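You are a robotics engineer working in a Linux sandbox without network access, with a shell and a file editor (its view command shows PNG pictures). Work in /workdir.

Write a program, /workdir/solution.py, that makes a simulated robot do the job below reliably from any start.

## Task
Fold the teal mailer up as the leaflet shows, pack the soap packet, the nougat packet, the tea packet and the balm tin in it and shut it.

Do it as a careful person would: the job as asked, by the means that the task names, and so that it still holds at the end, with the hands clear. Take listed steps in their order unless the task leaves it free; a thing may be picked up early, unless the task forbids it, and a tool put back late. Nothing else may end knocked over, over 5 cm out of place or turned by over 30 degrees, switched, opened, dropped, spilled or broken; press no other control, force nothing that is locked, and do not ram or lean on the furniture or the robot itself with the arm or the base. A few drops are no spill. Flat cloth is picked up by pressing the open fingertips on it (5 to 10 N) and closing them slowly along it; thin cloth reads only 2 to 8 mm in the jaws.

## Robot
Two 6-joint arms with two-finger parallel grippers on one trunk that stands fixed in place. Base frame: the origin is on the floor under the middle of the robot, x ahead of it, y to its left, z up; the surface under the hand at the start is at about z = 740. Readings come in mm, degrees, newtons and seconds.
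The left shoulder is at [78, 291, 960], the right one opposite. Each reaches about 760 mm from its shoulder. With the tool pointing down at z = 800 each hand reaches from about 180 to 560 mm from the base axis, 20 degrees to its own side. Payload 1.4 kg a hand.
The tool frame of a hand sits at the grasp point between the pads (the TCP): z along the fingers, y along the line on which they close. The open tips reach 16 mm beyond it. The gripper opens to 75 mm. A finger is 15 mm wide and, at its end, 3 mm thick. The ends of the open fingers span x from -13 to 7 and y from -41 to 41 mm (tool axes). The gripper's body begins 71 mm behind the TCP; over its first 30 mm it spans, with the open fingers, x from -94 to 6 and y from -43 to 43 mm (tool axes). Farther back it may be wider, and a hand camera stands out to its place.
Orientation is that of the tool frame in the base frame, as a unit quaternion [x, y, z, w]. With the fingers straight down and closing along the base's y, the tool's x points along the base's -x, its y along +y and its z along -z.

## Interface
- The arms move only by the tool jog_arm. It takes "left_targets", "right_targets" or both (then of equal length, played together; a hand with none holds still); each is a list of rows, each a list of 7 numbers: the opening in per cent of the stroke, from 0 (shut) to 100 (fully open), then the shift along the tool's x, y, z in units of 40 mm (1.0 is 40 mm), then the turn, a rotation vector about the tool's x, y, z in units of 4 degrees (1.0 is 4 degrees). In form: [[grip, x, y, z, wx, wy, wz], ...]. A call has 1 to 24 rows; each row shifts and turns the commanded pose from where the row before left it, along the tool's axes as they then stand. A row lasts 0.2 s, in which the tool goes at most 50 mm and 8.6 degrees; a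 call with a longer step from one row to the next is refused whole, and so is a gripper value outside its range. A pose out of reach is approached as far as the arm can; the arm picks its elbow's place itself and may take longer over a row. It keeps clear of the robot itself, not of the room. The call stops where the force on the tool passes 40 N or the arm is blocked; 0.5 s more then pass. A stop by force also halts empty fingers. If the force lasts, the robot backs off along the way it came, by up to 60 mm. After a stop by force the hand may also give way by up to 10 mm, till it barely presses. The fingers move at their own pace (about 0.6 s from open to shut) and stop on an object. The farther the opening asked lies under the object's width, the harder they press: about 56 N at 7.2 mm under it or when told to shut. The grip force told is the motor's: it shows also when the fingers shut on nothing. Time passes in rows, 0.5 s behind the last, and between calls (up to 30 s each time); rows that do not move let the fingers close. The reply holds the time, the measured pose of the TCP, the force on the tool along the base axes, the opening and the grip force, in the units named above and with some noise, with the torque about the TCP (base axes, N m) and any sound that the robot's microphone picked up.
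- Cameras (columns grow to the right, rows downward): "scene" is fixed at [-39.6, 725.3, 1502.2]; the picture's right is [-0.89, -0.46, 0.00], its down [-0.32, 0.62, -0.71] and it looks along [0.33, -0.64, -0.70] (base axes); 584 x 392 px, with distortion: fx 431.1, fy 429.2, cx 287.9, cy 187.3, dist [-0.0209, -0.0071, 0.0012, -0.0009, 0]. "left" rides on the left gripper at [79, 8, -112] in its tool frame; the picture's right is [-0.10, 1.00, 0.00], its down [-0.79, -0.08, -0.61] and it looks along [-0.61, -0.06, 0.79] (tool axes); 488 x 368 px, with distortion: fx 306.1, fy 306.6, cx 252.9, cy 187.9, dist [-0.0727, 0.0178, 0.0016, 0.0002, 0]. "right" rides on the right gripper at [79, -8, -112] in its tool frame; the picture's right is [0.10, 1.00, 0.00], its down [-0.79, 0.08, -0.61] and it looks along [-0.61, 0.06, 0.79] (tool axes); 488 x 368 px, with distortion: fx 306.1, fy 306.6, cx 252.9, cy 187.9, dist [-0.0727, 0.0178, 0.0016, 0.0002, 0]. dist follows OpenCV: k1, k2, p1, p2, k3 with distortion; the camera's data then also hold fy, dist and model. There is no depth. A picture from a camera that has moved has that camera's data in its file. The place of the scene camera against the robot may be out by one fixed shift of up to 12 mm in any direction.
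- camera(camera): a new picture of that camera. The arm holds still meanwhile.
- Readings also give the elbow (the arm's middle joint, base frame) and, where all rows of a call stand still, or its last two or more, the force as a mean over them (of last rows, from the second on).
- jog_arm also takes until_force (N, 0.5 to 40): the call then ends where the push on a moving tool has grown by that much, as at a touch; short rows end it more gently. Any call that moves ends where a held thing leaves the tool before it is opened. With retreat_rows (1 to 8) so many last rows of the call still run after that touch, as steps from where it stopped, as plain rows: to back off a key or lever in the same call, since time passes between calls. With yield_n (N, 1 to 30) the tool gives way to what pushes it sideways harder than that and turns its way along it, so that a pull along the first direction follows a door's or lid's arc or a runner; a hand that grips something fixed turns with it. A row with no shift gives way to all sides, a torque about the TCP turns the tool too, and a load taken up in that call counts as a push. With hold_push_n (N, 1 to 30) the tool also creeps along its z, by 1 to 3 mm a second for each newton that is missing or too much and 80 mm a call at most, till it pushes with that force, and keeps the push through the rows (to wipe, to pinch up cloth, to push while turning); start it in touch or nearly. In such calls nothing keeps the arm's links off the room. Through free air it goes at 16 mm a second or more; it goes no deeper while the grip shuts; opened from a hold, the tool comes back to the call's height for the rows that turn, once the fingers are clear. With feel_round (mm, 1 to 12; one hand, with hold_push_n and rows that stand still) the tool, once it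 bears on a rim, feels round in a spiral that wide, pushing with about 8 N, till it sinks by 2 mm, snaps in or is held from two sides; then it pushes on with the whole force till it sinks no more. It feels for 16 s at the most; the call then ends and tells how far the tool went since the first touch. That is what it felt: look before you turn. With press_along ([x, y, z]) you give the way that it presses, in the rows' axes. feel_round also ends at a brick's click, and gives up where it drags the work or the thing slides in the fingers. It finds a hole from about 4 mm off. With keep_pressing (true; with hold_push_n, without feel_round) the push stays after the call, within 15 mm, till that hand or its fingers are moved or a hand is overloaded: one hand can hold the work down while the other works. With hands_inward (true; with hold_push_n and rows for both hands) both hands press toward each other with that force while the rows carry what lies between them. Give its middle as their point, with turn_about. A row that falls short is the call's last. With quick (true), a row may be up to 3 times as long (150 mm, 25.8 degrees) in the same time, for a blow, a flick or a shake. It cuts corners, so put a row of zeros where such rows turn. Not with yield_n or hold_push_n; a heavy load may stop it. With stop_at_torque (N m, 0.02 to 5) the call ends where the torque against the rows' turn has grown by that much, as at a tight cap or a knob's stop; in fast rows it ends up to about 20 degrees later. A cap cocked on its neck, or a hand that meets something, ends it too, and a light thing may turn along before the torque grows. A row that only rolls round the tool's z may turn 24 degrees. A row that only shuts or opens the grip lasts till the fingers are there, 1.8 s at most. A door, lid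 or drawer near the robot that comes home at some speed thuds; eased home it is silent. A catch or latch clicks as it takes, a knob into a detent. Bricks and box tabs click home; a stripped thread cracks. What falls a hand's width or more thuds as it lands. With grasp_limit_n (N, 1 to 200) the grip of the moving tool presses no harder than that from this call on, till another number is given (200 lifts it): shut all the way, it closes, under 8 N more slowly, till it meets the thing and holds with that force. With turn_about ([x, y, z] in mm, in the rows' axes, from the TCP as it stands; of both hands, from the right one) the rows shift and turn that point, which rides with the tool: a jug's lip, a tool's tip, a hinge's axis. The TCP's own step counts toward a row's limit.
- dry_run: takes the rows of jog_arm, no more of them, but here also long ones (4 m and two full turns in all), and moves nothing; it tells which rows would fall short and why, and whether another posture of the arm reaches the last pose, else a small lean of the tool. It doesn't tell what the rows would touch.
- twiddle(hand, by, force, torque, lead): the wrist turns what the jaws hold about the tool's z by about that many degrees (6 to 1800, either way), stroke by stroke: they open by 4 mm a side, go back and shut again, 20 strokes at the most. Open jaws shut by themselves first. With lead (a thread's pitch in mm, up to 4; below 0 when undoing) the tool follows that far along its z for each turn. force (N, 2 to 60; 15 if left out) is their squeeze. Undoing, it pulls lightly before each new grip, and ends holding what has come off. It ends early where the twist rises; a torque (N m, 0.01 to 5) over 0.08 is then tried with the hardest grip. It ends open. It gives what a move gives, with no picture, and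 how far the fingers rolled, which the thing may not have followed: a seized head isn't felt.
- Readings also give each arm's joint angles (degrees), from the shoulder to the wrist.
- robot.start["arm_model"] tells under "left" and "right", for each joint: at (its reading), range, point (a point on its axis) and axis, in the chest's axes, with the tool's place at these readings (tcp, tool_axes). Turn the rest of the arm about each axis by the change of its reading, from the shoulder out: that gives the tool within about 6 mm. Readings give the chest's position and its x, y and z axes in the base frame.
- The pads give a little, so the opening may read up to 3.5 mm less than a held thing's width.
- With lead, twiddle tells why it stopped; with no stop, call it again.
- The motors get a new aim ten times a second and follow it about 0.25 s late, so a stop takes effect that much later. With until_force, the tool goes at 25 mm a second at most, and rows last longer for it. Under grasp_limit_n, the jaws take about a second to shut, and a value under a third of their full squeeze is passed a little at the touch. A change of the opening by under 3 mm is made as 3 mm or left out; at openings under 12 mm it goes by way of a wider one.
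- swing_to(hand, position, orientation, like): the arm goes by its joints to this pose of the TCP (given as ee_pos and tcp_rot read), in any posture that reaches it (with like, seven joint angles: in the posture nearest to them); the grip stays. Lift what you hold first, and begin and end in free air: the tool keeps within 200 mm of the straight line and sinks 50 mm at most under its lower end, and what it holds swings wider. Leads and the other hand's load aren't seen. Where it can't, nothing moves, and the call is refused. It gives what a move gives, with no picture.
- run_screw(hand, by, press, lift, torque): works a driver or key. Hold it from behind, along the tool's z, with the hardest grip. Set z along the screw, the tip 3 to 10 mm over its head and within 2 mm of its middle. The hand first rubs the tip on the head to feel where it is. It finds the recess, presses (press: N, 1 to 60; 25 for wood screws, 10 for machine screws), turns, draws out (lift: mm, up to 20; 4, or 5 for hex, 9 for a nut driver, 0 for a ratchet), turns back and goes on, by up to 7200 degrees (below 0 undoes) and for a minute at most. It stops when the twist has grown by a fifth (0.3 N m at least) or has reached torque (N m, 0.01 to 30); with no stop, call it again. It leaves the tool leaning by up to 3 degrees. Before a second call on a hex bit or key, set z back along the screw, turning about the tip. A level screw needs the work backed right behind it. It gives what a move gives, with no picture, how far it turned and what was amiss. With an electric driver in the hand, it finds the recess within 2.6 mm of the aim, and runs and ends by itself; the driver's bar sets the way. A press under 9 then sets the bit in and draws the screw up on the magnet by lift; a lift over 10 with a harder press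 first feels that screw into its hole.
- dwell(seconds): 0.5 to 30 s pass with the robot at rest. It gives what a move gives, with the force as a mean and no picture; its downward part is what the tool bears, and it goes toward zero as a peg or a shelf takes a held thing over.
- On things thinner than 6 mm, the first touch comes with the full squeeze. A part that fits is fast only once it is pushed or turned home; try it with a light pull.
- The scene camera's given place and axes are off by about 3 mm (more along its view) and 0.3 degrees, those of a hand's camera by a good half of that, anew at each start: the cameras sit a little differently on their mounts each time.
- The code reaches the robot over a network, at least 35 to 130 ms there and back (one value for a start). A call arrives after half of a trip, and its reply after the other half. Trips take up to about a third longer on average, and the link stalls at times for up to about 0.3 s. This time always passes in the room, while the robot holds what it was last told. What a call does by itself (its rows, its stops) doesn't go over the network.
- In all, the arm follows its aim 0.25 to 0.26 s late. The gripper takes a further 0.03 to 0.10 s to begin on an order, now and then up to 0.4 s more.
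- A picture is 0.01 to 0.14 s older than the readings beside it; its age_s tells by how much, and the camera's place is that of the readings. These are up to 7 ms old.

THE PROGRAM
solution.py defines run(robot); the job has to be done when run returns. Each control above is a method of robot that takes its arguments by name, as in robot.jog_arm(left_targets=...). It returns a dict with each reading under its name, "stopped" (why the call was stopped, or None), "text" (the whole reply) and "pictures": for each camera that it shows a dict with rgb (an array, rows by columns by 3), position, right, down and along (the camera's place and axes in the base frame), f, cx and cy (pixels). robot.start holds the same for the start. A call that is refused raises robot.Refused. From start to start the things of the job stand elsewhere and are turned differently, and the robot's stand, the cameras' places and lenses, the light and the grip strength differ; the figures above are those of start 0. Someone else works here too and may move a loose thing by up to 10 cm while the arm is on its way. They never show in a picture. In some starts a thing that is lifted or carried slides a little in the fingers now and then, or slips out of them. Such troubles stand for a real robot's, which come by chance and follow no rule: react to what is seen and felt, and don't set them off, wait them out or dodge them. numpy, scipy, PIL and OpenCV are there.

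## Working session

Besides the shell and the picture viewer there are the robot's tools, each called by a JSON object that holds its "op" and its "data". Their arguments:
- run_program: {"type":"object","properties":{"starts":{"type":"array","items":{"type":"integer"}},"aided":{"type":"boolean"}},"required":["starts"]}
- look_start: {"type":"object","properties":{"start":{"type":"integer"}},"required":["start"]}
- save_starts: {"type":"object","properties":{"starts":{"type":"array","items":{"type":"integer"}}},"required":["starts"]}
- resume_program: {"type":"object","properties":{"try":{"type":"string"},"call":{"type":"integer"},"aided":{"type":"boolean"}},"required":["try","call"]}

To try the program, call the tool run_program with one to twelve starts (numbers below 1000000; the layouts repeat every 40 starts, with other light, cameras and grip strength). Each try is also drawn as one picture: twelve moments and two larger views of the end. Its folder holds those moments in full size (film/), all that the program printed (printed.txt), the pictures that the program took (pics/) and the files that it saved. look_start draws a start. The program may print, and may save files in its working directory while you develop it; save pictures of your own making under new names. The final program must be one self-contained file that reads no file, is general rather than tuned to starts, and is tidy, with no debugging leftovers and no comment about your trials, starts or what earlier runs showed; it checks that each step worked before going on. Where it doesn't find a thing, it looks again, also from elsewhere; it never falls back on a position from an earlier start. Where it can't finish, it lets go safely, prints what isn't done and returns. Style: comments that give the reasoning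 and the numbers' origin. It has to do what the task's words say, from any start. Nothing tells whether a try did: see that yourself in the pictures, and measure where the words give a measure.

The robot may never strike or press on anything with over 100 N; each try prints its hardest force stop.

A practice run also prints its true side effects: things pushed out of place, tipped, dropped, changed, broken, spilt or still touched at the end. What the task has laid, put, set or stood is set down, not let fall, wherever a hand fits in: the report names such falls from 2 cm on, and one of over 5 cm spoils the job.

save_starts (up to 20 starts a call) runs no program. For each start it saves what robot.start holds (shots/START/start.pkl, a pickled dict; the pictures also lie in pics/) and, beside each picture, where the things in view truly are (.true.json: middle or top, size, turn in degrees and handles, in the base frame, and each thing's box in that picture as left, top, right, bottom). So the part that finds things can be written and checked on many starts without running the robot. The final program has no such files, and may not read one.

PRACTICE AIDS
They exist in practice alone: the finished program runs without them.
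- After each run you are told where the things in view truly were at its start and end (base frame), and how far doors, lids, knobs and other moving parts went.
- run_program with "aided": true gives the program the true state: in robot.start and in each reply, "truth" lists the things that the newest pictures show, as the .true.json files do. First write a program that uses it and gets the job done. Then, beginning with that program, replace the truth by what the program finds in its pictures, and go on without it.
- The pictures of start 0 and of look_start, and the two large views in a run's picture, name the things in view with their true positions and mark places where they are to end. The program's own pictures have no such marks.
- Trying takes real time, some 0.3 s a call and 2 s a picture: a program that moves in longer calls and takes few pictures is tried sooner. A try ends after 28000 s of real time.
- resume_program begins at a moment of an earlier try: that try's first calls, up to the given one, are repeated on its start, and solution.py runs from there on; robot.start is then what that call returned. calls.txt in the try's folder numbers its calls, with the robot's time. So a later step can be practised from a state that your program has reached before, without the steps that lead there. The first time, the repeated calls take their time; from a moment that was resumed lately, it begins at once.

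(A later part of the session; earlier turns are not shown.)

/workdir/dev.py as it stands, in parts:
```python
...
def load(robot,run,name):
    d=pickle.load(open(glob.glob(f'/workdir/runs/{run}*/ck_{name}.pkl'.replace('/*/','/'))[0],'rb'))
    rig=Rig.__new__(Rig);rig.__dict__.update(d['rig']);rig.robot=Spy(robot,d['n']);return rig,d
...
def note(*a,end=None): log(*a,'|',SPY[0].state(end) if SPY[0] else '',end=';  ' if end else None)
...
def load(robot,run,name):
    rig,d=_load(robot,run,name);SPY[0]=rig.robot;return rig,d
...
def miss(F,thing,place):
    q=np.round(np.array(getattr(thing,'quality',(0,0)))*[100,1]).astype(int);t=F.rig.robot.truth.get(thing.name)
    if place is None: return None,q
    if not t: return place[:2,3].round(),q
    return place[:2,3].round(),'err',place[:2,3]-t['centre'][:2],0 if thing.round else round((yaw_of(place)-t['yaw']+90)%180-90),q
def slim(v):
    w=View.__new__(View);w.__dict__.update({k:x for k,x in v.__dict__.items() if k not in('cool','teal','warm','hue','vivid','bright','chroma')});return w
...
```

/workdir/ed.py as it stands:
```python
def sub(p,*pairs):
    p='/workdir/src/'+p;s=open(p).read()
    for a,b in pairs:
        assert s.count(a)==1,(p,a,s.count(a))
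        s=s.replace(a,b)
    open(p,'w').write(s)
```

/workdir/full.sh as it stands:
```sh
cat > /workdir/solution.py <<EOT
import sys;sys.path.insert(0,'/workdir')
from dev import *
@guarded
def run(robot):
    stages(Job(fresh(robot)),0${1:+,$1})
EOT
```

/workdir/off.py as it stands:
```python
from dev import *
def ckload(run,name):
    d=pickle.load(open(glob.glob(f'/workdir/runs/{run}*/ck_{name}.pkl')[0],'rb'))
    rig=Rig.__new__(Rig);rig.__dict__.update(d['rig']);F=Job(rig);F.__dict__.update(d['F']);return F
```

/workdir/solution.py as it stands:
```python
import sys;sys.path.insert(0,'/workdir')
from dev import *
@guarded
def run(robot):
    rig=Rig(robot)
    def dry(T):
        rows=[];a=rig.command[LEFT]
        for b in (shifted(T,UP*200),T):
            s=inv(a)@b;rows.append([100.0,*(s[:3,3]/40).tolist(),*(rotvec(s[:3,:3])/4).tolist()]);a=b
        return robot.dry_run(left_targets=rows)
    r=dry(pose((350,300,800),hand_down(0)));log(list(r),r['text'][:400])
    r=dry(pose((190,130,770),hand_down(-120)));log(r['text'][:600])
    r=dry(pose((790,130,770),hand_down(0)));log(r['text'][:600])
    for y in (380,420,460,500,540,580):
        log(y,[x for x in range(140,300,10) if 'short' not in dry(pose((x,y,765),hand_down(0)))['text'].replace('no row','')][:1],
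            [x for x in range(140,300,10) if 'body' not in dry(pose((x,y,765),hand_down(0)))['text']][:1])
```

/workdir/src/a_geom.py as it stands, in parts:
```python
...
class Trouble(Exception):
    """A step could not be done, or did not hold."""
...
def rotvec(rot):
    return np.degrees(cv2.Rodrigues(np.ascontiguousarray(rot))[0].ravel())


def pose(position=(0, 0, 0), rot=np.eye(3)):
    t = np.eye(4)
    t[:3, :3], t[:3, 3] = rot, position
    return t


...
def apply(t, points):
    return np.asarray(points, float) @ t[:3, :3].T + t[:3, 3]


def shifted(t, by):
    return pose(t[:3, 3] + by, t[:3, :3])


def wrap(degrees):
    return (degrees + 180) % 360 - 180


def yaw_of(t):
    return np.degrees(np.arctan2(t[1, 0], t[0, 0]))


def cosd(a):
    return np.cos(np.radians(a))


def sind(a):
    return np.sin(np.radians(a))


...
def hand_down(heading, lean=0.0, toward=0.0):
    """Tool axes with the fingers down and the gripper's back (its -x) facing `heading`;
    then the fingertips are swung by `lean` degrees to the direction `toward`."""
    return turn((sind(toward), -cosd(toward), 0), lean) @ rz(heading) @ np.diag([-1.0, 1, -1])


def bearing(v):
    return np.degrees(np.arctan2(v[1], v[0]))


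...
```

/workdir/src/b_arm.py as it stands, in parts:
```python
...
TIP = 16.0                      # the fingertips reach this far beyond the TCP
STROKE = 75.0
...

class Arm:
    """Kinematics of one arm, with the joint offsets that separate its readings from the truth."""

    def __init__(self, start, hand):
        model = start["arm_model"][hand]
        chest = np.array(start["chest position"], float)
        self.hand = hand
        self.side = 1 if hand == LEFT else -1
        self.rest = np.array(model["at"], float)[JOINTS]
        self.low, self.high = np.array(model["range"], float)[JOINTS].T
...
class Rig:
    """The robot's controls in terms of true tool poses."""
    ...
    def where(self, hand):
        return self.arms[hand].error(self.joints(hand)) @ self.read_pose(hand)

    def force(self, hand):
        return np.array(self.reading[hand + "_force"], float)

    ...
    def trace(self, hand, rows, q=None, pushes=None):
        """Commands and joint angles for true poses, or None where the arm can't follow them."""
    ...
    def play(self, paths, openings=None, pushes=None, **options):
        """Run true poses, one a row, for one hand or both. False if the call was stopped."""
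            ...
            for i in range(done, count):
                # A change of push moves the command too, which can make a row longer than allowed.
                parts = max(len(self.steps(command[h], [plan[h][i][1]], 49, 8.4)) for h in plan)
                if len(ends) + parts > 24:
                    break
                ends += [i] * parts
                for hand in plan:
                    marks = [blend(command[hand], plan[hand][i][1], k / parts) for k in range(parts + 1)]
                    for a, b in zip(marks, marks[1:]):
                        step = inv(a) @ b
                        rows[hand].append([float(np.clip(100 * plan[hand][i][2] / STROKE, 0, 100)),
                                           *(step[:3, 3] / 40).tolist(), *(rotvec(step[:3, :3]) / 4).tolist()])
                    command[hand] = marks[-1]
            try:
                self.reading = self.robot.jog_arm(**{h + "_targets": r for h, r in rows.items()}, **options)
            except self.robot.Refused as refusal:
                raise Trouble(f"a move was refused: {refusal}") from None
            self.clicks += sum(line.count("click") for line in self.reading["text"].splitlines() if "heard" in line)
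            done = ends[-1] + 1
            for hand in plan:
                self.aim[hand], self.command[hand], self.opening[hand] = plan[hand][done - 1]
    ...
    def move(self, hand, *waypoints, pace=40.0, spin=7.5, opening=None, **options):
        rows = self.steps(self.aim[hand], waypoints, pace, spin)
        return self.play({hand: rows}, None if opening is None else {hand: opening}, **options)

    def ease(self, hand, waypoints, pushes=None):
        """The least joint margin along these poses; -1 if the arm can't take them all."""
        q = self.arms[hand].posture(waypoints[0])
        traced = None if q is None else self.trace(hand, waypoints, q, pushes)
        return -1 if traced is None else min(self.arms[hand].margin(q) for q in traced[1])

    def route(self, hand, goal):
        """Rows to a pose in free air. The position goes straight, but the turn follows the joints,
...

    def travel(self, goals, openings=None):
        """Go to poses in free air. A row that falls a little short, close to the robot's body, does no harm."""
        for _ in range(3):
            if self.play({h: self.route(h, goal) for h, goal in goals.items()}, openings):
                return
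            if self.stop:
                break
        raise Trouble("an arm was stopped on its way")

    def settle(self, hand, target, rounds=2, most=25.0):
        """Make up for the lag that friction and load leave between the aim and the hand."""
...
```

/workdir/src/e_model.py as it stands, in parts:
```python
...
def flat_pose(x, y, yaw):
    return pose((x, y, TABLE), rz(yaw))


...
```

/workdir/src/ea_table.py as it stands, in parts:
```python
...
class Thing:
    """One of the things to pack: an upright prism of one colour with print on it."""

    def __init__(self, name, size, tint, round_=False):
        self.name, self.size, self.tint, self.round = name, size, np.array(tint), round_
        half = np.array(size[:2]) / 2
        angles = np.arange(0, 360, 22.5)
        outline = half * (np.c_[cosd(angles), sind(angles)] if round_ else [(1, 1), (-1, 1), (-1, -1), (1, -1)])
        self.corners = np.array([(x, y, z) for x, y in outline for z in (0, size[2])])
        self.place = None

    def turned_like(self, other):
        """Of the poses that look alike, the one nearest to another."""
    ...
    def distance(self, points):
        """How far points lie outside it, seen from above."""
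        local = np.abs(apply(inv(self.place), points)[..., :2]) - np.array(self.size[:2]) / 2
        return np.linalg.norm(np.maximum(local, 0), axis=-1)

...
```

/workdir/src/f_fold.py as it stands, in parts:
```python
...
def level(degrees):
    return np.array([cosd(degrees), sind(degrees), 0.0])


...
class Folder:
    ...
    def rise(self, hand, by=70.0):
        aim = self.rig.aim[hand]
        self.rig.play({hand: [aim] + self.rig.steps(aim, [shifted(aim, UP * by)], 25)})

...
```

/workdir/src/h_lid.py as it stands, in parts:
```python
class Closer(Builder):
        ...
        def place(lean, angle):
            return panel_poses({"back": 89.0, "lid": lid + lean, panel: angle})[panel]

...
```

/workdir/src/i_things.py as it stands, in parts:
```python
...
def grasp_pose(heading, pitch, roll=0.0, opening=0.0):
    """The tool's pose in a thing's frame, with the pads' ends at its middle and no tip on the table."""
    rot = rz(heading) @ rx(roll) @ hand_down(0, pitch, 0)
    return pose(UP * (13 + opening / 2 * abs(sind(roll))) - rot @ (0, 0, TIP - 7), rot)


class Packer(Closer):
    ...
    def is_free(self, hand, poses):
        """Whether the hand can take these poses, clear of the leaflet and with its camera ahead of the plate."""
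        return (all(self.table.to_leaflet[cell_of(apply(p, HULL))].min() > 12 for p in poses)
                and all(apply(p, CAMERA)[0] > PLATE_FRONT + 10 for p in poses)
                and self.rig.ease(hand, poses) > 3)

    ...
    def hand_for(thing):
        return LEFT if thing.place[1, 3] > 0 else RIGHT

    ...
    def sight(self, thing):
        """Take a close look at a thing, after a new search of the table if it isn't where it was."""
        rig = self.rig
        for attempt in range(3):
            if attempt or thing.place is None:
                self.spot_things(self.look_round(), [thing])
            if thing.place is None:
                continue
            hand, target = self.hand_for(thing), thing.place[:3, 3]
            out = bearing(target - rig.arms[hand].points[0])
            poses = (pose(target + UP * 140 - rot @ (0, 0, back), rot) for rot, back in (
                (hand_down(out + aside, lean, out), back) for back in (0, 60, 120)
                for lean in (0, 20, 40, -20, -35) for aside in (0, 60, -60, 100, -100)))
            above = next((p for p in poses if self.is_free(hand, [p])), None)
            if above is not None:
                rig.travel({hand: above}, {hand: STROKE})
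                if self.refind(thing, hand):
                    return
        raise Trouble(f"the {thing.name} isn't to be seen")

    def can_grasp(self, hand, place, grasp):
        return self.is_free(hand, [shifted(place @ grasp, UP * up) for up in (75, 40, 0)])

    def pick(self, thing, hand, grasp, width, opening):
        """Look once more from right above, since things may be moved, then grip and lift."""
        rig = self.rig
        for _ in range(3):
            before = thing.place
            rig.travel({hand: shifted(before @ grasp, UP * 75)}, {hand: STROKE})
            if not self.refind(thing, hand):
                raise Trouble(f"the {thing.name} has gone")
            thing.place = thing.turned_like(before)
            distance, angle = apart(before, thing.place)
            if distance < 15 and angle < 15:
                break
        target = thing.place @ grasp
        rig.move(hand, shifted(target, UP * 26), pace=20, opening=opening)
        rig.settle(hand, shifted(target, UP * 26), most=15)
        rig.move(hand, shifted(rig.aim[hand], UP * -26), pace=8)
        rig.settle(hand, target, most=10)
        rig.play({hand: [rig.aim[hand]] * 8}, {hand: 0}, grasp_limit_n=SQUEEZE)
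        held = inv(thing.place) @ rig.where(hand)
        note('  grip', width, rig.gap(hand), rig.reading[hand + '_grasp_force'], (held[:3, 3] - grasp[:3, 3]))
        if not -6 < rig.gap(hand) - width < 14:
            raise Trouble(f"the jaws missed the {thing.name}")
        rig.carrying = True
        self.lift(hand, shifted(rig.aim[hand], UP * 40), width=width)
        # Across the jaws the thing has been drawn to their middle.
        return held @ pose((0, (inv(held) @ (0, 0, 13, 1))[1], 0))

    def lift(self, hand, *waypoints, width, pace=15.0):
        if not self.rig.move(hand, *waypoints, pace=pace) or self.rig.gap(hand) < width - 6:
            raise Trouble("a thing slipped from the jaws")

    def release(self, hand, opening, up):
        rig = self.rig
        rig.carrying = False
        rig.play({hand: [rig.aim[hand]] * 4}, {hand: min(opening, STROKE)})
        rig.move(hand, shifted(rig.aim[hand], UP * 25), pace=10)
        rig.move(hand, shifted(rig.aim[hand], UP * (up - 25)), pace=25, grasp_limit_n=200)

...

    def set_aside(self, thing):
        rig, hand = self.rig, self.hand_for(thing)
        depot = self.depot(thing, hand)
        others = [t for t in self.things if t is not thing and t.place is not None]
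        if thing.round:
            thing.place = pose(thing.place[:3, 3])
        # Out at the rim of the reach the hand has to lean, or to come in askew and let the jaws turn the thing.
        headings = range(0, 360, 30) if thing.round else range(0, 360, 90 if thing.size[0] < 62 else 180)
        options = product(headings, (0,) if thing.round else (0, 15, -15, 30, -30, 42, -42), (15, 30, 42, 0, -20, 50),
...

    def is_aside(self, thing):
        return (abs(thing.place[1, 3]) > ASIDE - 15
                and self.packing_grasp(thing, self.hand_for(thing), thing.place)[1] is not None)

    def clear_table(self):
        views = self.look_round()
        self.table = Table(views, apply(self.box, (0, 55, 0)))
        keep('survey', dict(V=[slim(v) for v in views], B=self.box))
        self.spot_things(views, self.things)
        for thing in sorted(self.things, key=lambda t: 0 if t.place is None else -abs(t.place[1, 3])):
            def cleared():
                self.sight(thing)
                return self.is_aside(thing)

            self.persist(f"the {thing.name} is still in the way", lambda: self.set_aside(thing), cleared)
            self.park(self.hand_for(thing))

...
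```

```bash
cd /workdir; cp -r src bak/src_097; python - <<'E'
from ed import sub
sub('b_arm.py',
('''                    for a, b in zip(marks, marks[1:]):
                        step = inv(a) @ b
                        rows[hand].append([float(np.clip(100 * plan[hand][i][2] / STROKE, 0, 100)),
                                           *(step[:3, 3] / 40).tolist(), *(rotvec(step[:3, :3]) / 4).tolist()])
''','''                    rows[hand] += jog_rows(marks, plan[hand][i][2])
'''),
('''class Arm:
''','''def jog_rows(poses, opening):
    """The rows that lead from each commanded pose to the next, in the robot's units."""
    steps = [inv(a) @ b for a, b in zip(poses, poses[1:])]
    grip = float(np.clip(100 * opening / STROKE, 0, 100))
    return [[grip, *(s[:3, 3] / 40).tolist(), *(rotvec(s[:3, :3]) / 4).tolist()] for s in steps]


class Arm:
'''),
('''    def travel(self, goals, openings=None):
''','''    def allows(self, hand, poses):
        """Whether the robot's own check, which knows the shape of its body, lets a hand travel
        to the first of these poses and go on through the others."""
        traced = self.trace(hand, self.route(hand, poses[0]) + poses[1:])
        if traced is None:
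            return False
        commands = traced[0][::-1][::len(traced[0]) // 24 + 1][::-1]
        with suppress(self.robot.Refused):
            rows = jog_rows([self.command[hand], *commands], STROKE)
            return self.robot.dry_run(**{hand + "_targets": rows})["every row is in reach"]
        return False

    def travel(self, goals, openings=None):
'''))
s=open('src/i_things.py').read()
a=s.index('    def set_aside(self, thing):');b=s.index('    def is_aside(self')
s=s[:a]+'''    def clearing_grasps(self, thing, hand, depot):
        """The ways to grip a thing and lay it on its depot, the plainest first."""
        others = [t for t in self.things if t is not thing and t.place is not None]
        # Out at the rim of the reach the hand has to lean, or to come in askew and let the jaws turn the thing.
        headings = range(0, 360, 30) if thing.round else range(0, 360, 90 if thing.size[0] < 62 else 180)
        options = product(headings, (0,) if thing.round else (0, 15, -15, 30, -30), (15, 30, 42, 0, -20, 50), (0, 10, -10))
        for heading, skew, pitch, roll in sorted(options, key=lambda o: (
                12 * (o[0] % 180 == 90 and not thing.round) + abs(o[1]) + 0.3 * abs(o[2] - 15) + 2 * abs(o[3]))):
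            width = thing.size[0 if heading % 180 else 1]
            spanned = width if thing.round else width * cosd(skew) + (sum(thing.size[:2]) - width) * abs(sind(skew)) / 2
            opening = min(STROKE, spanned + 30)
            grasp = grasp_pose(heading + skew, pitch, roll, opening)
            tips = apply(thing.place @ grasp, [(0, s * (opening / 2 + 5), TIP) for s in (-1, 1)])
            if (spanned > STROKE - 12 or any(t.distance(tips).min() < 8 for t in others)
                    or not self.can_grasp(hand, thing.place, grasp)):
                continue
            goals = [depot @ pose(rot=rz(a - skew)) for a in range(0, 360, 30 if thing.round else 180)]
            goals.sort(key=lambda g: abs(wrap(yaw_of(g @ grasp) - yaw_of(thing.place @ grasp))))
            goal = next((g for g in goals if self.can_grasp(hand, g, grasp)), None)
            if goal is not None and self.rig.allows(hand, [shifted(thing.place @ grasp, UP * z) for z in (75, 40, 0, 0)]):
                note('aside', thing.name, heading, skew, pitch, roll, 'to', depot[:2, 3])
                yield grasp, width, opening, goal

    def slide_paths(self, thing, hand):
        """Paths for a fingertip on a thing's top, toward the ring round the shoulder that is easiest to reach."""
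        start, shoulder = thing.place[:3, 3] + UP * thing.size[2], self.rig.arms[hand].points[0]
        out = bearing(start - shoulder)
        wish = out + 180 if np.linalg.norm((start - shoulder)[:2]) > 430 else 0
        for veer, lean, aside in product((0, 25, -25, 50, -50), (0, 15, 30, 42, -15, -30), (0, 35, -35, 70, -70, 105, -105)):
            rot, way = hand_down(out + aside, lean, out), level(wish + veer)
            points = [start + way * d for d in range(8, 90, 8)]
            poses = [pose(p - rot @ (0, 0, TIP), rot) for p in points]
            checked = [shifted(poses[0], UP * 60), poses[0], poses[-1], shifted(poses[-1], UP * 60)]
            if (all(t is thing or t.place is None or t.distance(np.array(points)).min() > 30 for t in self.things)
                    and self.rig.ease(hand, checked) > 3 and self.is_free(hand, checked[2:])
                    and self.rig.allows(hand, checked)):
                note('slide', thing.name, wish + veer, lean, aside)
                yield poses, way

    def slide_clear(self, thing, hand):
        """Draw a thing that the jaws can't get round to a better place, with a light touch on its top."""
        rig = self.rig
        poses, way = next(self.slide_paths(thing, hand), (None, None))
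        if poses is None:
            raise Trouble(f"the {thing.name} is out of reach")
        rig.travel({hand: shifted(poses[0], UP * 60)}, {hand: 0})
        rig.move(hand, shifted(poses[0], UP * 10), pace=20)
        rig.settle(hand, shifted(poses[0], UP * 10), most=12)
        poses = [shifted(p, rig.aim[hand][:3, 3] - poses[0][:3, 3] - UP * 12) for p in poses]
        rig.play({hand: rig.steps(rig.aim[hand], poses[:1], 3) + poses + poses[-1:]},
                 pushes={hand: [0 * UP] * 4 + [-3 * UP, 1.0 * way - 3 * UP]})
        note('  slid', rig.where(hand)[:3, 3] - poses[-1][:3, 3], rig.force(hand))
        thing.place = shifted(thing.place, way * 75)
        self.rise(hand, 60)

    def set_aside(self, thing):
        """Lay a thing on a depot; after two grips that failed, or if none can be had, slide it instead."""
        rig, hand = self.rig, self.hand_for(thing)
        depot = self.depot(thing, hand)
        if thing.round:
            thing.place = pose(thing.place[:3, 3])
        choice = next(self.clearing_grasps(thing, hand, depot), None) if thing.failed_grips < 2 else None
        if choice is None:
            thing.failed_grips = 0
            return self.slide_clear(thing, hand)
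        grasp, width, opening, goal = choice
        held = self.pick(thing, hand, grasp, width, opening)
        rig.travel({hand: shifted(goal @ held, UP * 40)})
        thing.place = depot
        self.lift(hand, shifted(goal @ held, UP * 12), goal @ held, width=width, pace=8)
        rig.settle(hand, goal @ held, most=10)
        self.release(hand, width + 25, 75)

'''+s[b:]
s=s.replace('''        rig = self.rig
        for _ in range(3):
            before = thing.place
''','''        rig = self.rig
        thing.failed_grips += 1
        for _ in range(3):
            before = thing.place
''').replace('''        rig.carrying = True
        self.lift(hand, shifted(rig.aim[hand], UP * 40), width=width)
''','''        rig.carrying = True
        self.lift(hand, shifted(rig.aim[hand], UP * 40), width=width)
        thing.failed_grips = 0
''').replace('''lambda: self.set_aside(thing), cleared)''','''lambda: self.set_aside(thing), cleared, tries=8)''').replace('''        if place is None:
            return self.set_aside(thing)
        thing.place = place
''','''        if place is None or thing.failed_grips >= 2:
            return self.set_aside(thing)
        thing.place = place
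''')
open('src/i_things.py','w').write(s)
sub('ea_table.py',('''        self.place = None

    def turned_like''','''        self.place = None

    def turned_like'''),('''with print on it."""
''','''with print on it."""

    failed_grips = 0
'''))
E
cat > q2.py <<'E'
from off import *
import json,time
Rig.allows=lambda s,h,p:True
import dev
F=ckload('097_start4','2')
for h in HANDS: F.rig.arms[h].offsets[:]=0
F.table.to_leaflet[:]=500
out=[]
dev.log=lambda *a,**k:out.append(' '.join(map(str,a[:6])))
for i in range(20):
    T={}
    for f in glob.glob(f'shots/{i}/pics/*.true.json'):
        d=json.load(open(f))
        for t in (d if isinstance(d,list) else d.get('things',[])): T[t['name']]=t
    for t in F.things: t.place=flat_pose(*T[t.name]['centre'][:2],T[t.name]['yaw']) if t.name in T else None
    for t in F.things:
        if t.place is None: continue
        h=F.hand_for(t);out.clear();t0=time.time()
        c=next(F.clearing_grasps(t,h,F.depot(t,h)),None)
        if c is None: next(F.slide_paths(t,h),None)
        o=out[-1] if out else 'NONE'
        w=o.split()
        if not (w[0]=='aside' and w[4]=='0' and w[6]=='0'): print(i,t.place[:2,3],o,round(time.time()-t0,1))
E
python q2.py
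```

```text
3 [204. 453.] aside soap packet 0 30 -20 -10 2.5
6 [ 218. -227.] aside balm tin 90 0 0 -10 1.4
8 [215. 170.] aside nougat packet 0 0 0 10 0.2
10 [193. 130.] slide soap packet 0 -15 35 | 2.9
17 [ 214. -395.] aside tea packet 90 0 42 -10 1.2
```

```bash
cd /workdir; python - <<'E'
from ed import sub
sub('i_things.py',
('''        options = product(headings, (0,) if thing.round else (0, 15, -15, 30, -30), (15, 30, 42, 0, -20, 50), (0, 10, -10))
        for heading, skew, pitch, roll in sorted(options, key=lambda o: (
                12 * (o[0] % 180 == 90 and not thing.round) + abs(o[1]) + 0.3 * abs(o[2] - 15) + 2 * abs(o[3]))):
''','''        twists = [(0, roll) for roll in (0, 10, -10)] + [(skew, 0) for skew in (15, -15, 30, -30) if not thing.round]
        options = product(headings, (15, 30, 42, 0, -20, 50), twists)
        for heading, pitch, (skew, roll) in sorted(options, key=lambda o: (
                12 * (o[0] % 180 == 90 and not thing.round) + 0.3 * abs(o[1] - 15) + abs(o[2][0]) + 2 * abs(o[2][1]))):
'''),
('''            spanned = width if thing.round else width * cosd(skew) + (sum(thing.size[:2]) - width) * abs(sind(skew)) / 2
''','''            spanned = (width + 15 * abs(sind(skew))) / cosd(skew)
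'''),('spanned > STROKE - 12','spanned > STROKE - 10'))
E
python q2.py; sh full.sh 2
```

```text
3 [204. 453.] slide soap packet 50 -15 0 | 1.8
6 [ 218. -227.] aside balm tin 90 0 0 -10 1.1
8 [215. 170.] aside nougat packet 0 0 0 10 0.2
10 [193. 130.] slide soap packet 0 -15 35 | 1.3
17 [ 214. -395.] aside tea packet 90 0 42 -10 0.9
```

{"op": "run_program", "data": {"starts": [3,10,17,1], "aided": true}}

```text
start 3: the program ran to its end; ended at 272 s after 193 calls; force stops 0; side effects: none; picture: runs/099_start3/film.png
truly, at the start (base frame, mm): teal mailer middle [314.0, 166.0, 741.0], turned -51.0 degrees; soap packet middle [204.0, 453.0, 751.0], turned -92.0 degrees; teal mailer inside top [317.0, 168.0, 743.0], turned -51.0 degrees; nougat packet middle [289.0, 451.0, 750.0], turned 81.0 degrees; tea packet middle [377.0, -189.0, 751.0], turned 7.0 degrees; balm tin middle [417.0, -291.0, 751.0], turned 146.0 degrees; teal mailer right front ear middle [325.0, 20.0, 741.0], turned to -0.0 degrees (shut 90.0, open 0.0); teal mailer front wall middle [248.0, 112.0, 741.0], turned to 0.0 degrees (shut 90.0, open 0.0); teal mailer right outer wall middle [395.0, 67.0, 741.0], turned to -0.0 degrees (shut 90.0, open 0.0); teal mailer right wall top middle [415.0, 42.0, 741.0], turned to 0.0 degrees (shut 90.0, open 0.0); teal mailer right inner wall middle [435.0, 17.0, 741.0], turned to 0.0 degrees (shut 90.0, open 0.0); teal mailer left back ear middle [303.0, 312.0, 741.0], turned to 0.0 degrees (shut 90.0, open 0.0); teal mailer left outer wall middle [233.0, 265.0, 741.0], turned to -0.0 degrees (shut 90.0, open 0.0); teal mailer left wall top middle [213.0, 290.0, 741.0], turned to 0.0 degrees (shut 90.0, open 0.0); teal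 mailer back wall middle [380.0, 220.0, 741.0], turned to -0.0 degrees (shut 90.0, open 0.0); teal mailer left inner wall middle [193.0, 314.0, 741.0], turned to 0.0 degrees (shut 90.0, open 0.0)
truly, at the end (base frame, mm): teal mailer middle [314.0, 166.0, 741.0], turned -51.0 degrees; soap packet middle [204.0, 453.0, 751.0], turned -92.0 degrees; teal mailer inside top [317.0, 168.0, 743.0], turned -51.0 degrees; nougat packet middle [289.0, 451.0, 750.0], turned 81.0 degrees; tea packet middle [377.0, -189.0, 751.0], turned 7.0 degrees; teal mailer left inner wall middle [193.0, 314.0, 741.0], turned to 0.0 degrees (shut 90.0, open 0.0); teal mailer left wall top middle [213.0, 290.0, 741.0], turned to 0.0 degrees (shut 90.0, open 0.0); teal mailer left back ear middle [303.0, 312.0, 741.0], turned to 0.0 degrees (shut 90.0, open 0.0); teal mailer left outer wall middle [233.0, 265.0, 741.0], turned to -0.0 degrees (shut 90.0, open 0.0); teal mailer left lid wing middle [377.0, 357.0, 741.0], turned to 0.0 degrees (shut 90.0, open 0.0); teal mailer left front ear middle [173.0, 205.0, 741.0], turned to -0.0 degrees (shut 90.0, open 0.0); teal mailer back wall middle [380.0, 220.0, 741.0], turned to -0.0 degrees (shut 90.0, open 0.0); teal mailer lid middle [445.0, 273.0, 741.0], turned to -0.0 degrees (shut 90.0, open 0.0); teal mailer tuck flap middle [507.0, 324.0, 741.0], turned to -0.0 degrees (shut 90.0, open 0.0); teal mailer front wall middle [248.0, 112.0, 741.0], turned to 0.0 degrees (shut 90.0, open 0.0); teal mailer right front ear middle [325.0, 20.0, 741.0], turned to -0.0 degrees (shut 90.0, open 0.0)
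truly, parts that move: teal mailer right front ear turns from 90 (shut) to 0 (open) degrees: -0 at the start, -0 to -0 on the way, -0 at the end; teal mailer front wall turns from 90 (shut) to 0 (open) degrees: 0 at the start, 0 to 0 on the way, 0 at the end; teal mailer right outer wall turns from 90 (shut) to 0 (open) degrees: -0 at the start, -0 to -0 on the way, -0 at the end; teal mailer right wall top turns from 90 (shut) to 0 (open) degrees: 0 at the start, 0 to 0 on the way, 0 at the end; teal mailer right inner wall turns from 90 (shut) to 0 (open) degrees: 0 at the start, 0 to 0 on the way, 0 at the end; teal mailer left back ear turns from 90 (shut) to 0 (open) degrees: 0 at the start, 0 to 0 on the way, 0 at the end; teal mailer left outer wall turns from 90 (shut) to 0 (open) degrees: -0 at the start, -0 to -0 on the way, -0 at the end; teal mailer left wall top turns from 90 (shut) to 0 (open) degrees: 0 at the start, 0 to 0 on the way, 0 at the end

start 10: the program ran to its end; ended at 299 s after 457 calls; force stops 0; side effects: none; picture: runs/099_start10/film.png
truly, at the start (base frame, mm): teal mailer middle [303.0, -163.0, 741.0], turned -14.0 degrees; soap packet middle [193.0, 130.0, 751.0], turned 75.0 degrees; teal mailer inside top [304.0, -159.0, 743.0], turned -14.0 degrees; nougat packet middle [292.0, 197.0, 750.0], turned 173.0 degrees; tea packet middle [235.0, -547.0, 751.0], turned -50.0 degrees; balm tin middle [463.0, -475.0, 751.0], turned 91.0 degrees; teal mailer back wall middle [324.0, -80.0, 741.0], turned to -0.0 degrees (shut 90.0, open 0.0); teal mailer left back ear middle [207.0, -52.0, 741.0], turned to 0.0 degrees (shut 90.0, open 0.0); teal mailer left lid wing middle [240.0, 29.0, 741.0], turned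 to 0.0 degrees (shut 90.0, open 0.0); teal mailer lid middle [344.0, 2.0, 741.0], turned to -0.0 degrees (shut 90.0, open 0.0); teal mailer left outer wall middle [180.0, -132.0, 741.0], turned to -0.0 degrees (shut 90.0, open 0.0); teal mailer tuck flap middle [364.0, 80.0, 741.0], turned to -0.0 degrees (shut 90.0, open 0.0); teal mailer right lid wing middle [450.0, -24.0, 741.0], turned to 0.0 degrees (shut 90.0, open 0.0); teal mailer right back ear middle [440.0, -110.0, 741.0], turned to 0.0 degrees (shut 90.0, open 0.0); teal mailer left front ear middle [166.0, -215.0, 741.0], turned to -0.0 degrees (shut 90.0, open 0.0); teal mailer front wall middle [282.0, -245.0, 741.0], turned to 0.0 degrees (shut 90.0, open 0.0)
truly, at the end (base frame, mm): teal mailer middle [303.0, -163.0, 741.0], turned -14.0 degrees; soap packet middle [193.0, 130.0, 751.0], turned 75.0 degrees; nougat packet middle [292.0, 197.0, 750.0], turned 173.0 degrees; tea packet middle [235.0, -547.0, 751.0], turned -50.0 degrees; balm tin middle [463.0, -475.0, 751.0], turned 91.0 degrees; teal mailer front wall middle [282.0, -245.0, 741.0], turned to 0.0 degrees (shut 90.0, open 0.0); teal mailer tuck flap middle [364.0, 80.0, 741.0], turned to -0.0 degrees (shut 90.0, open 0.0); teal mailer right front ear middle [399.0, -273.0, 741.0], turned to -0.0 degrees (shut 90.0, open 0.0); teal mailer left front ear middle [166.0, -215.0, 741.0], turned to -0.0 degrees (shut 90.0, open 0.0); teal mailer left lid wing middle [240.0, 29.0, 741.0], turned to 0.0 degrees (shut 90.0, open 0.0); teal mailer lid middle [344.0, 2.0, 741.0], turned to -0.0 degrees (shut 90.0, open 0.0); teal mailer right outer wall middle [427.0, -194.0, 741.0], turned to -0.0 degrees (shut 90.0, open 0.0); teal mailer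 right lid wing middle [450.0, -24.0, 741.0], turned to 0.0 degrees (shut 90.0, open 0.0); teal mailer right wall top middle [458.0, -202.0, 741.0], turned to 0.0 degrees (shut 90.0, open 0.0); teal mailer left outer wall middle [180.0, -132.0, 741.0], turned to -0.0 degrees (shut 90.0, open 0.0); teal mailer right inner wall middle [489.0, -209.0, 741.0], turned to 0.0 degrees (shut 90.0, open 0.0)
truly, parts that move: teal mailer back wall turns from 90 (shut) to 0 (open) degrees: -0 at the start, -0 to -0 on the way, -0 at the end; teal mailer left back ear turns from 90 (shut) to 0 (open) degrees: 0 at the start, 0 to 0 on the way, 0 at the end; teal mailer left lid wing turns from 90 (shut) to 0 (open) degrees: 0 at the start, 0 to 0 on the way, 0 at the end; teal mailer lid turns from 90 (shut) to 0 (open) degrees: -0 at the start, -0 to -0 on the way, -0 at the end; teal mailer left outer wall turns from 90 (shut) to 0 (open) degrees: -0 at the start, -0 to -0 on the way, -0 at the end; teal mailer tuck flap turns from 90 (shut) to 0 (open) degrees: -0 at the start, -0 to -0 on the way, -0 at the end; teal mailer right lid wing turns from 90 (shut) to 0 (open) degrees: 0 at the start, 0 to 0 on the way, 0 at the end; teal mailer right back ear turns from 90 (shut) to 0 (open) degrees: 0 at the start, 0 to 0 on the way, 0 at the end

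start 17: the program ran to its end; ended at 280 s after 313 calls; force stops 0; side effects: none; picture: runs/099_start17/film.png
truly, at the start (base frame, mm): teal mailer middle [342.0, -65.0, 741.0], turned 116.0 degrees; soap packet middle [339.0, 262.0, 751.0], turned -24.0 degrees; teal mailer inside top [338.0, -67.0, 743.0], turned 116.0 degrees; nougat packet middle [424.0, 199.0, 750.0], turned -179.0 degrees; tea packet middle [214.0, -395.0, 751.0], turned 169.0 degrees; balm tin middle [321.0, -385.0, 751.0], turned -153.0 degrees; teal mailer right outer wall middle [285.0, 49.0, 741.0], turned to -0.0 degrees (shut 90.0, open 0.0); teal mailer right wall top middle [271.0, 78.0, 741.0], turned to 0.0 degrees (shut 90.0, open 0.0); teal mailer right back ear middle [213.0, 5.0, 741.0], turned to 0.0 degrees (shut 90.0, open 0.0); teal mailer right inner wall middle [257.0, 107.0, 741.0], turned to 0.0 degrees (shut 90.0, open 0.0); teal mailer left inner wall middle [426.0, -237.0, 741.0], turned to 0.0 degrees (shut 90.0, open 0.0); teal mailer right front ear middle [364.0, 79.0, 741.0], turned to -0.0 degrees (shut 90.0, open 0.0); teal mailer left wall top middle [412.0, -209.0, 741.0], turned to 0.0 degrees (shut 90.0, open 0.0); teal mailer left back ear middle [319.0, -210.0, 741.0], turned to 0.0 degrees (shut 90.0, open 0.0); teal mailer left outer wall middle [398.0, -180.0, 741.0], turned to -0.0 degrees (shut 90.0, open 0.0); teal mailer back wall middle [265.0, -103.0, 741.0], turned to -0.0 degrees (shut 90.0, open 0.0)
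truly, at the end (base frame, mm): teal mailer middle [342.0, -65.0, 741.0], turned 116.0 degrees; soap packet middle [339.0, 262.0, 751.0], turned -24.0 degrees; teal mailer inside top [338.0, -67.0, 743.0], turned 116.0 degrees; nougat packet middle [424.0, 199.0, 750.0], turned -179.0 degrees; tea packet middle [214.0, -395.0, 751.0], turned 169.0 degrees; balm tin middle [321.0, -385.0, 751.0], turned -153.0 degrees; teal mailer left lid wing middle [237.0, -238.0, 741.0], turned to 0.0 degrees (shut 90.0, open 0.0); teal mailer left back ear middle [319.0, -210.0, 741.0], turned to 0.0 degrees (shut 90.0, open 0.0); teal mailer lid middle [190.0, -140.0, 741.0], turned to -0.0 degrees (shut 90.0, open 0.0); teal mailer left inner wall middle [426.0, -237.0, 741.0], turned to 0.0 degrees (shut 90.0, open 0.0); teal mailer left wall top middle [412.0, -209.0, 741.0], turned to 0.0 degrees (shut 90.0, open 0.0); teal mailer left outer wall middle [398.0, -180.0, 741.0], turned to -0.0 degrees (shut 90.0, open 0.0); teal mailer back wall middle [265.0, -103.0, 741.0], turned to -0.0 degrees (shut 90.0, open 0.0); teal mailer right inner wall middle [257.0, 107.0, 741.0], turned to 0.0 degrees (shut 90.0, open 0.0); teal mailer right front ear middle [364.0, 79.0, 741.0], turned to -0.0 degrees (shut 90.0, open 0.0); teal mailer right wall top middle [271.0, 78.0, 741.0], turned to 0.0 degrees (shut 90.0, open 0.0)
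truly, parts that move: teal mailer right outer wall turns from 90 (shut) to 0 (open) degrees: -0 at the start, -0 to -0 on the way, -0 at the end; teal mailer right wall top turns from 90 (shut) to 0 (open) degrees: 0 at the start, 0 to 0 on the way, 0 at the end; teal mailer right back ear turns from 90 (shut) to 0 (open) degrees: 0 at the start, 0 to 0 on the way, 0 at the end; teal mailer right inner wall turns from 90 (shut) to 0 (open) degrees: 0 at the start, 0 to 0 on the way, 0 at the end; teal mailer left inner wall turns from 90 (shut) to 0 (open) degrees: 0 at the start, 0 to 0 on the way, 0 at the end; teal mailer right front ear turns from 90 (shut) to 0 (open) degrees: -0 at the start, -0 to -0 on the way, -0 at the end; teal mailer left wall top turns from 90 (shut) to 0 (open) degrees: 0 at the start, 0 to 0 on the way, 0 at the end; teal mailer left back ear turns from 90 (shut) to 0 (open) degrees: 0 at the start, 0 to 0 on the way, 0 at the end

start 1: the program ran to its end; ended at 408 s after 1528 calls; force stops 0; side effects: none; picture: runs/099_start1/film.png
truly, at the start (base frame, mm): teal mailer middle [455.0, -31.0, 741.0], turned -176.0 degrees; soap packet middle [672.0, 163.0, 751.0], turned 48.0 degrees; teal mailer inside top [455.0, -35.0, 743.0], turned -176.0 degrees; nougat packet middle [485.0, 163.0, 750.0], turned 162.0 degrees; tea packet middle [357.0, -493.0, 751.0], turned -107.0 degrees; balm tin middle [510.0, -445.0, 751.0], turned -77.0 degrees; teal mailer right lid wing middle [358.0, -207.0, 741.0], turned to 0.0 degrees (shut 90.0, open 0.0); teal mailer right back ear middle [341.0, -122.0, 741.0], turned to 0.0 degrees (shut 90.0, open 0.0); teal mailer lid middle [466.0, -200.0, 741.0], turned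 to -0.0 degrees (shut 90.0, open 0.0); teal mailer tuck flap middle [470.0, -280.0, 741.0], turned to -0.0 degrees (shut 90.0, open 0.0); teal mailer back wall middle [460.0, -116.0, 741.0], turned to -0.0 degrees (shut 90.0, open 0.0); teal mailer right outer wall middle [328.0, -39.0, 741.0], turned to -0.0 degrees (shut 90.0, open 0.0); teal mailer right wall top middle [296.0, -41.0, 741.0], turned to -0.0 degrees (shut 90.0, open 0.0); teal mailer right inner wall middle [264.0, -42.0, 741.0], turned to -0.0 degrees (shut 90.0, open 0.0); teal mailer left lid wing middle [574.0, -194.0, 741.0], turned to 0.0 degrees (shut 90.0, open 0.0); teal mailer right front ear middle [330.0, 46.0, 741.0], turned to -0.0 degrees (shut 90.0, open 0.0)
truly, at the end (base frame, mm): teal mailer middle [455.0, -31.0, 741.0], turned -176.0 degrees; soap packet middle [672.0, 163.0, 751.0], turned 48.0 degrees; teal mailer inside top [455.0, -35.0, 743.0], turned -176.0 degrees; nougat packet middle [485.0, 163.0, 750.0], turned 162.0 degrees; tea packet middle [357.0, -493.0, 751.0], turned -107.0 degrees; balm tin middle [510.0, -445.0, 751.0], turned -77.0 degrees; teal mailer front wall middle [450.0, 54.0, 741.0], turned to 0.0 degrees (shut 90.0, open 0.0); teal mailer left front ear middle [570.0, 61.0, 741.0], turned to -0.0 degrees (shut 90.0, open 0.0); teal mailer right front ear middle [330.0, 46.0, 741.0], turned to -0.0 degrees (shut 90.0, open 0.0); teal mailer left outer wall middle [582.0, -23.0, 741.0], turned to -0.0 degrees (shut 90.0, open 0.0); teal mailer left wall top middle [615.0, -21.0, 741.0], turned to 0.0 degrees (shut 90.0, open 0.0); teal mailer right lid wing middle [358.0, -207.0, 741.0], turned to 0.0 degrees (shut 90.0, open 0.0); teal mailer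 left inner wall middle [646.0, -19.0, 741.0], turned to 0.0 degrees (shut 90.0, open 0.0); teal mailer right outer wall middle [328.0, -39.0, 741.0], turned to -0.0 degrees (shut 90.0, open 0.0); teal mailer tuck flap middle [470.0, -280.0, 741.0], turned to -0.0 degrees (shut 90.0, open 0.0); teal mailer right wall top middle [296.0, -41.0, 741.0], turned to -0.0 degrees (shut 90.0, open 0.0)
truly, parts that move: teal mailer right lid wing turns from 90 (shut) to 0 (open) degrees: 0 at the start, 0 to 0 on the way, 0 at the end; teal mailer right back ear turns from 90 (shut) to 0 (open) degrees: 0 at the start, 0 to 0 on the way, 0 at the end; teal mailer lid turns from 90 (shut) to 0 (open) degrees: -0 at the start, -0 to -0 on the way, -0 at the end; teal mailer tuck flap turns from 90 (shut) to 0 (open) degrees: -0 at the start, -0 to -0 on the way, -0 at the end; teal mailer back wall turns from 90 (shut) to 0 (open) degrees: -0 at the start, -0 to -0 on the way, -0 at the end; teal mailer right outer wall turns from 90 (shut) to 0 (open) degrees: -0 at the start, -0 to -0 on the way, -0 at the end; teal mailer right wall top turns from 90 (shut) to 0 (open) degrees: -0 at the start, -0 to -0 on the way, -0 at the end; teal mailer right inner wall turns from 90 (shut) to 0 (open) degrees: -0 at the start, -0 to -0 on the way, -0 at the end
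```

```bash
cd /workdir; for s in 3 10 17 1; do echo "--- $s"; awk '/== ck 1/,0' runs/099_start$s/log.txt | grep -v "^spot" | cut -c1-150; done
```

```text
--- 3
== ck 1 at call 39 t=59
  see soap packet [186. 455.] err [-17.6   2. ] 1 [  88 4439] | #65 
TROUBLE the soap packet is out of reach | #71 
  see soap packet [187. 455.] err [-17.    1.8] -1 [  87 4326] | #81 
TROUBLE the soap packet is out of reach | #87 
  see soap packet [186. 454.] err [-17.6   1.4] 1 [  88 4315] | #97 
TROUBLE the soap packet is out of reach | #103 
  see soap packet [187. 454.] err [-17.    1.4] -1 [  85 4333] | #113 
TROUBLE the soap packet is out of reach | #119 
  see soap packet [186. 455.] err [-17.8   1.8] 1 [  86 4325] | #129 
TROUBLE the soap packet is out of reach | #135 
  see soap packet [187. 455.] err [-17.    1.8] -1 [  85 4329] | #145 
TROUBLE the soap packet is out of reach | #151 
  see soap packet [187. 454.] err [-17.4   1.4] 0 [  88 4342] | #161 
TROUBLE the soap packet is out of reach | #167 
  see soap packet [187. 455.] err [-17.4   1.6] 1 [  87 4319] | #177 
TROUBLE the soap packet is out of reach | #183 
  see soap packet [187. 455.] err [-17.4   2. ] 0 [  87 4366] | #193 
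: getattr(F,n)();ck(F,str(i+1))
                                             ~~~~~~~~~~~~^^
  File "/workdir/src/i_things.py", line 241, in clear_table
    self.persist(f"the {thing.name} is still in the way", lambda: self.set_aside(thing), cleared, tries=8)
    ~~~~~~~~~~~~^^^^^^^^^^^^^^^^^^^^^^^^^^^^^^^^^^^^^^^^^^^^^^^^^^^^^^^^^^^^^^^^^^^^^^^^^^^^^^^^^^^^^^^^^^
  File "/workdir/src/i_things.py", line 256, in persist
    raise Trouble(complaint)
dev.Trouble: the soap packet is still in the way

wall 233
--- 10
== ck 1 at call 39 t=59
  see tea packet [ 236. -546.] err [1. 1.] 1 [  83 5018] | #64 
TROUBLE the tea packet is out of reach | #103 
  see tea packet [ 236. -546.] err [1. 1.] -1 [  78 5038] | #112 
TROUBLE the tea packet is out of reach | #152 
  see tea packet [ 236. -546.] err [1. 1.] -1 [  77 5062] | #162 
TROUBLE the tea packet is out of reach | #202 
  see tea packet [ 236. -546.] err [1.  0.6] 2 [  81 5053] | #212 
TROUBLE the tea packet is out of reach | #251 
  see tea packet [ 236. -544.] err [1.  3.4] -4 [  77 5147] | #261 
TROUBLE the tea packet is out of reach | #301 
  see tea packet [ 236. -545.] err [1. 2.] -4 [  77 5041] | #311 
TROUBLE the tea packet is out of reach | #350 
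  see tea packet [ 236. -546.] err [1. 1.] 4 [  80 5046] | #360 
TROUBLE the tea packet is out of reach | #398 
  see tea packet [ 235. -546.] err [0. 1.] 2 [  78 5066] | #408 
TROUBLE the tea packet is out of reach | #447 
  see tea packet [ 235. -546.] err [0. 1.] 2 [  78 5126] | #457 
]: getattr(F,n)();ck(F,str(i+1))
                                             ~~~~~~~~~~~~^^
  File "/workdir/src/i_things.py", line 241, in clear_table
    self.persist(f"the {thing.name} is still in the way", lambda: self.set_aside(thing), cleared, tries=8)
    ~~~~~~~~~~~~^^^^^^^^^^^^^^^^^^^^^^^^^^^^^^^^^^^^^^^^^^^^^^^^^^^^^^^^^^^^^^^^^^^^^^^^^^^^^^^^^^^^^^^^^^
  File "/workdir/src/i_things.py", line 256, in persist
    raise Trouble(complaint)
dev.Trouble: the tea packet is still in the way

wall 325
--- 17
== ck 1 at call 39 t=59
  see tea packet [ 202. -407.] err [-12.  -12.4] -1 [  83 5100] | #65 
TROUBLE the tea packet is out of reach | #86 
  see tea packet [ 201. -407.] err [-13.  -12.4] -4 [  80 4919] | #96 
TROUBLE the tea packet is out of reach | #117 
  see tea packet [ 201. -408.] err [-12.6 -12.6] -2 [  87 4929] | #127 
TROUBLE the tea packet is out of reach | #148 
  see tea packet [ 201. -408.] err [-12.6 -13. ] -1 [  87 4940] | #158 
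TROUBLE the tea packet is out of reach | #179 
  see tea packet [ 201. -407.] err [-12.6 -12.4] -2 [  87 4944] | #189 
TROUBLE the tea packet is out of reach | #210 
  see tea packet [ 201. -408.] err [-13.  -12.6] -3 [  86 4943] | #220 
TROUBLE the tea packet is out of reach | #241 
  see tea packet [ 201. -406.] err [-13. -11.] -6 [  81 4924] | #251 
TROUBLE the tea packet is out of reach | #272 
  see tea packet [ 202. -406.] err [-12. -11.] -1 [  88 4884] | #282 
TROUBLE the tea packet is out of reach | #303 
  see tea packet [ 202. -408.] err [-12.4 -12.6] -1 [  83 4841] | #313 
]: getattr(F,n)();ck(F,str(i+1))
                                             ~~~~~~~~~~~~^^
  File "/workdir/src/i_things.py", line 241, in clear_table
    self.persist(f"the {thing.name} is still in the way", lambda: self.set_aside(thing), cleared, tries=8)
    ~~~~~~~~~~~~^^^^^^^^^^^^^^^^^^^^^^^^^^^^^^^^^^^^^^^^^^^^^^^^^^^^^^^^^^^^^^^^^^^^^^^^^^^^^^^^^^^^^^^^^^
  File "/workdir/src/i_things.py", line 256, in persist
    raise Trouble(complaint)
dev.Trouble: the tea packet is still in the way

wall 274
--- 1
== ck 1 at call 39 t=58
  see tea packet [ 363. -497.] err [ 6. -4.] -1 [  87 4936] | #64 
  see balm tin [ 516. -450.] err [ 6. -5.] 0 [  93 3053] | #68 
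  see nougat packet [496. 164.] err [11.  1.] 3 [  70 3678] | #72 
TROUBLE the nougat packet is out of reach | #247 
  see nougat packet [495. 158.] err [ 9.8 -5. ] 1 [  88 4183] | #254 
TROUBLE the nougat packet is out of reach | #429 
  see nougat packet [495. 157.] err [10. -6.] 4 [  79 4056] | #436 
TROUBLE the nougat packet is out of reach | #611 
  see nougat packet [495. 158.] err [10. -5.] 0 [  79 4095] | #618 
TROUBLE the nougat packet is out of reach | #793 
  see nougat packet [494. 158.] err [ 9.  -4.6] -1 [  87 4092] | #800 
TROUBLE the nougat packet is out of reach | #975 
  see nougat packet [495. 158.] err [10. -5.] -2 [  87 4063] | #982 
TROUBLE the nougat packet is out of reach | #1157 
  see nougat packet [495. 159.] err [10.4 -4. ] 0 [  82 4090] | #1164 
TROUBLE the nougat packet is out of reach | #1339 
  see nougat packet [495. 158.] err [10. -5.] 1 [  78 4098] | #1346 
TROUBLE the nougat packet is out of reach | #1521 
  see nougat packet [494. 158.] err [ 9. -5.] -2 [  72 4074] | #1528 
getattr(F,n)();ck(F,str(i+1))
                                             ~~~~~~~~~~~~^^
  File "/workdir/src/i_things.py", line 241, in clear_table
    self.persist(f"the {thing.name} is still in the way", lambda: self.set_aside(thing), cleared, tries=8)
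    ~~~~~~~~~~~~^^^^^^^^^^^^^^^^^^^^^^^^^^^^^^^^^^^^^^^^^^^^^^^^^^^^^^^^^^^^^^^^^^^^^^^^^^^^^^^^^^^^^^^^^^
  File "/workdir/src/i_things.py", line 256, in persist
    raise Trouble(complaint)
dev.Trouble: the nougat packet is still in the way

wall 574
```

```bash
cd /workdir; python - <<'E'
from ed import sub
sub('b_arm.py',('''            return self.robot.dry_run(**{hand + "_targets": rows})["every row is in reach"]
''','''            return "fall short" not in self.robot.dry_run(**{hand + "_targets": rows})["text"]
'''))
E
sh full.sh 2
```

```text
(no output)
```

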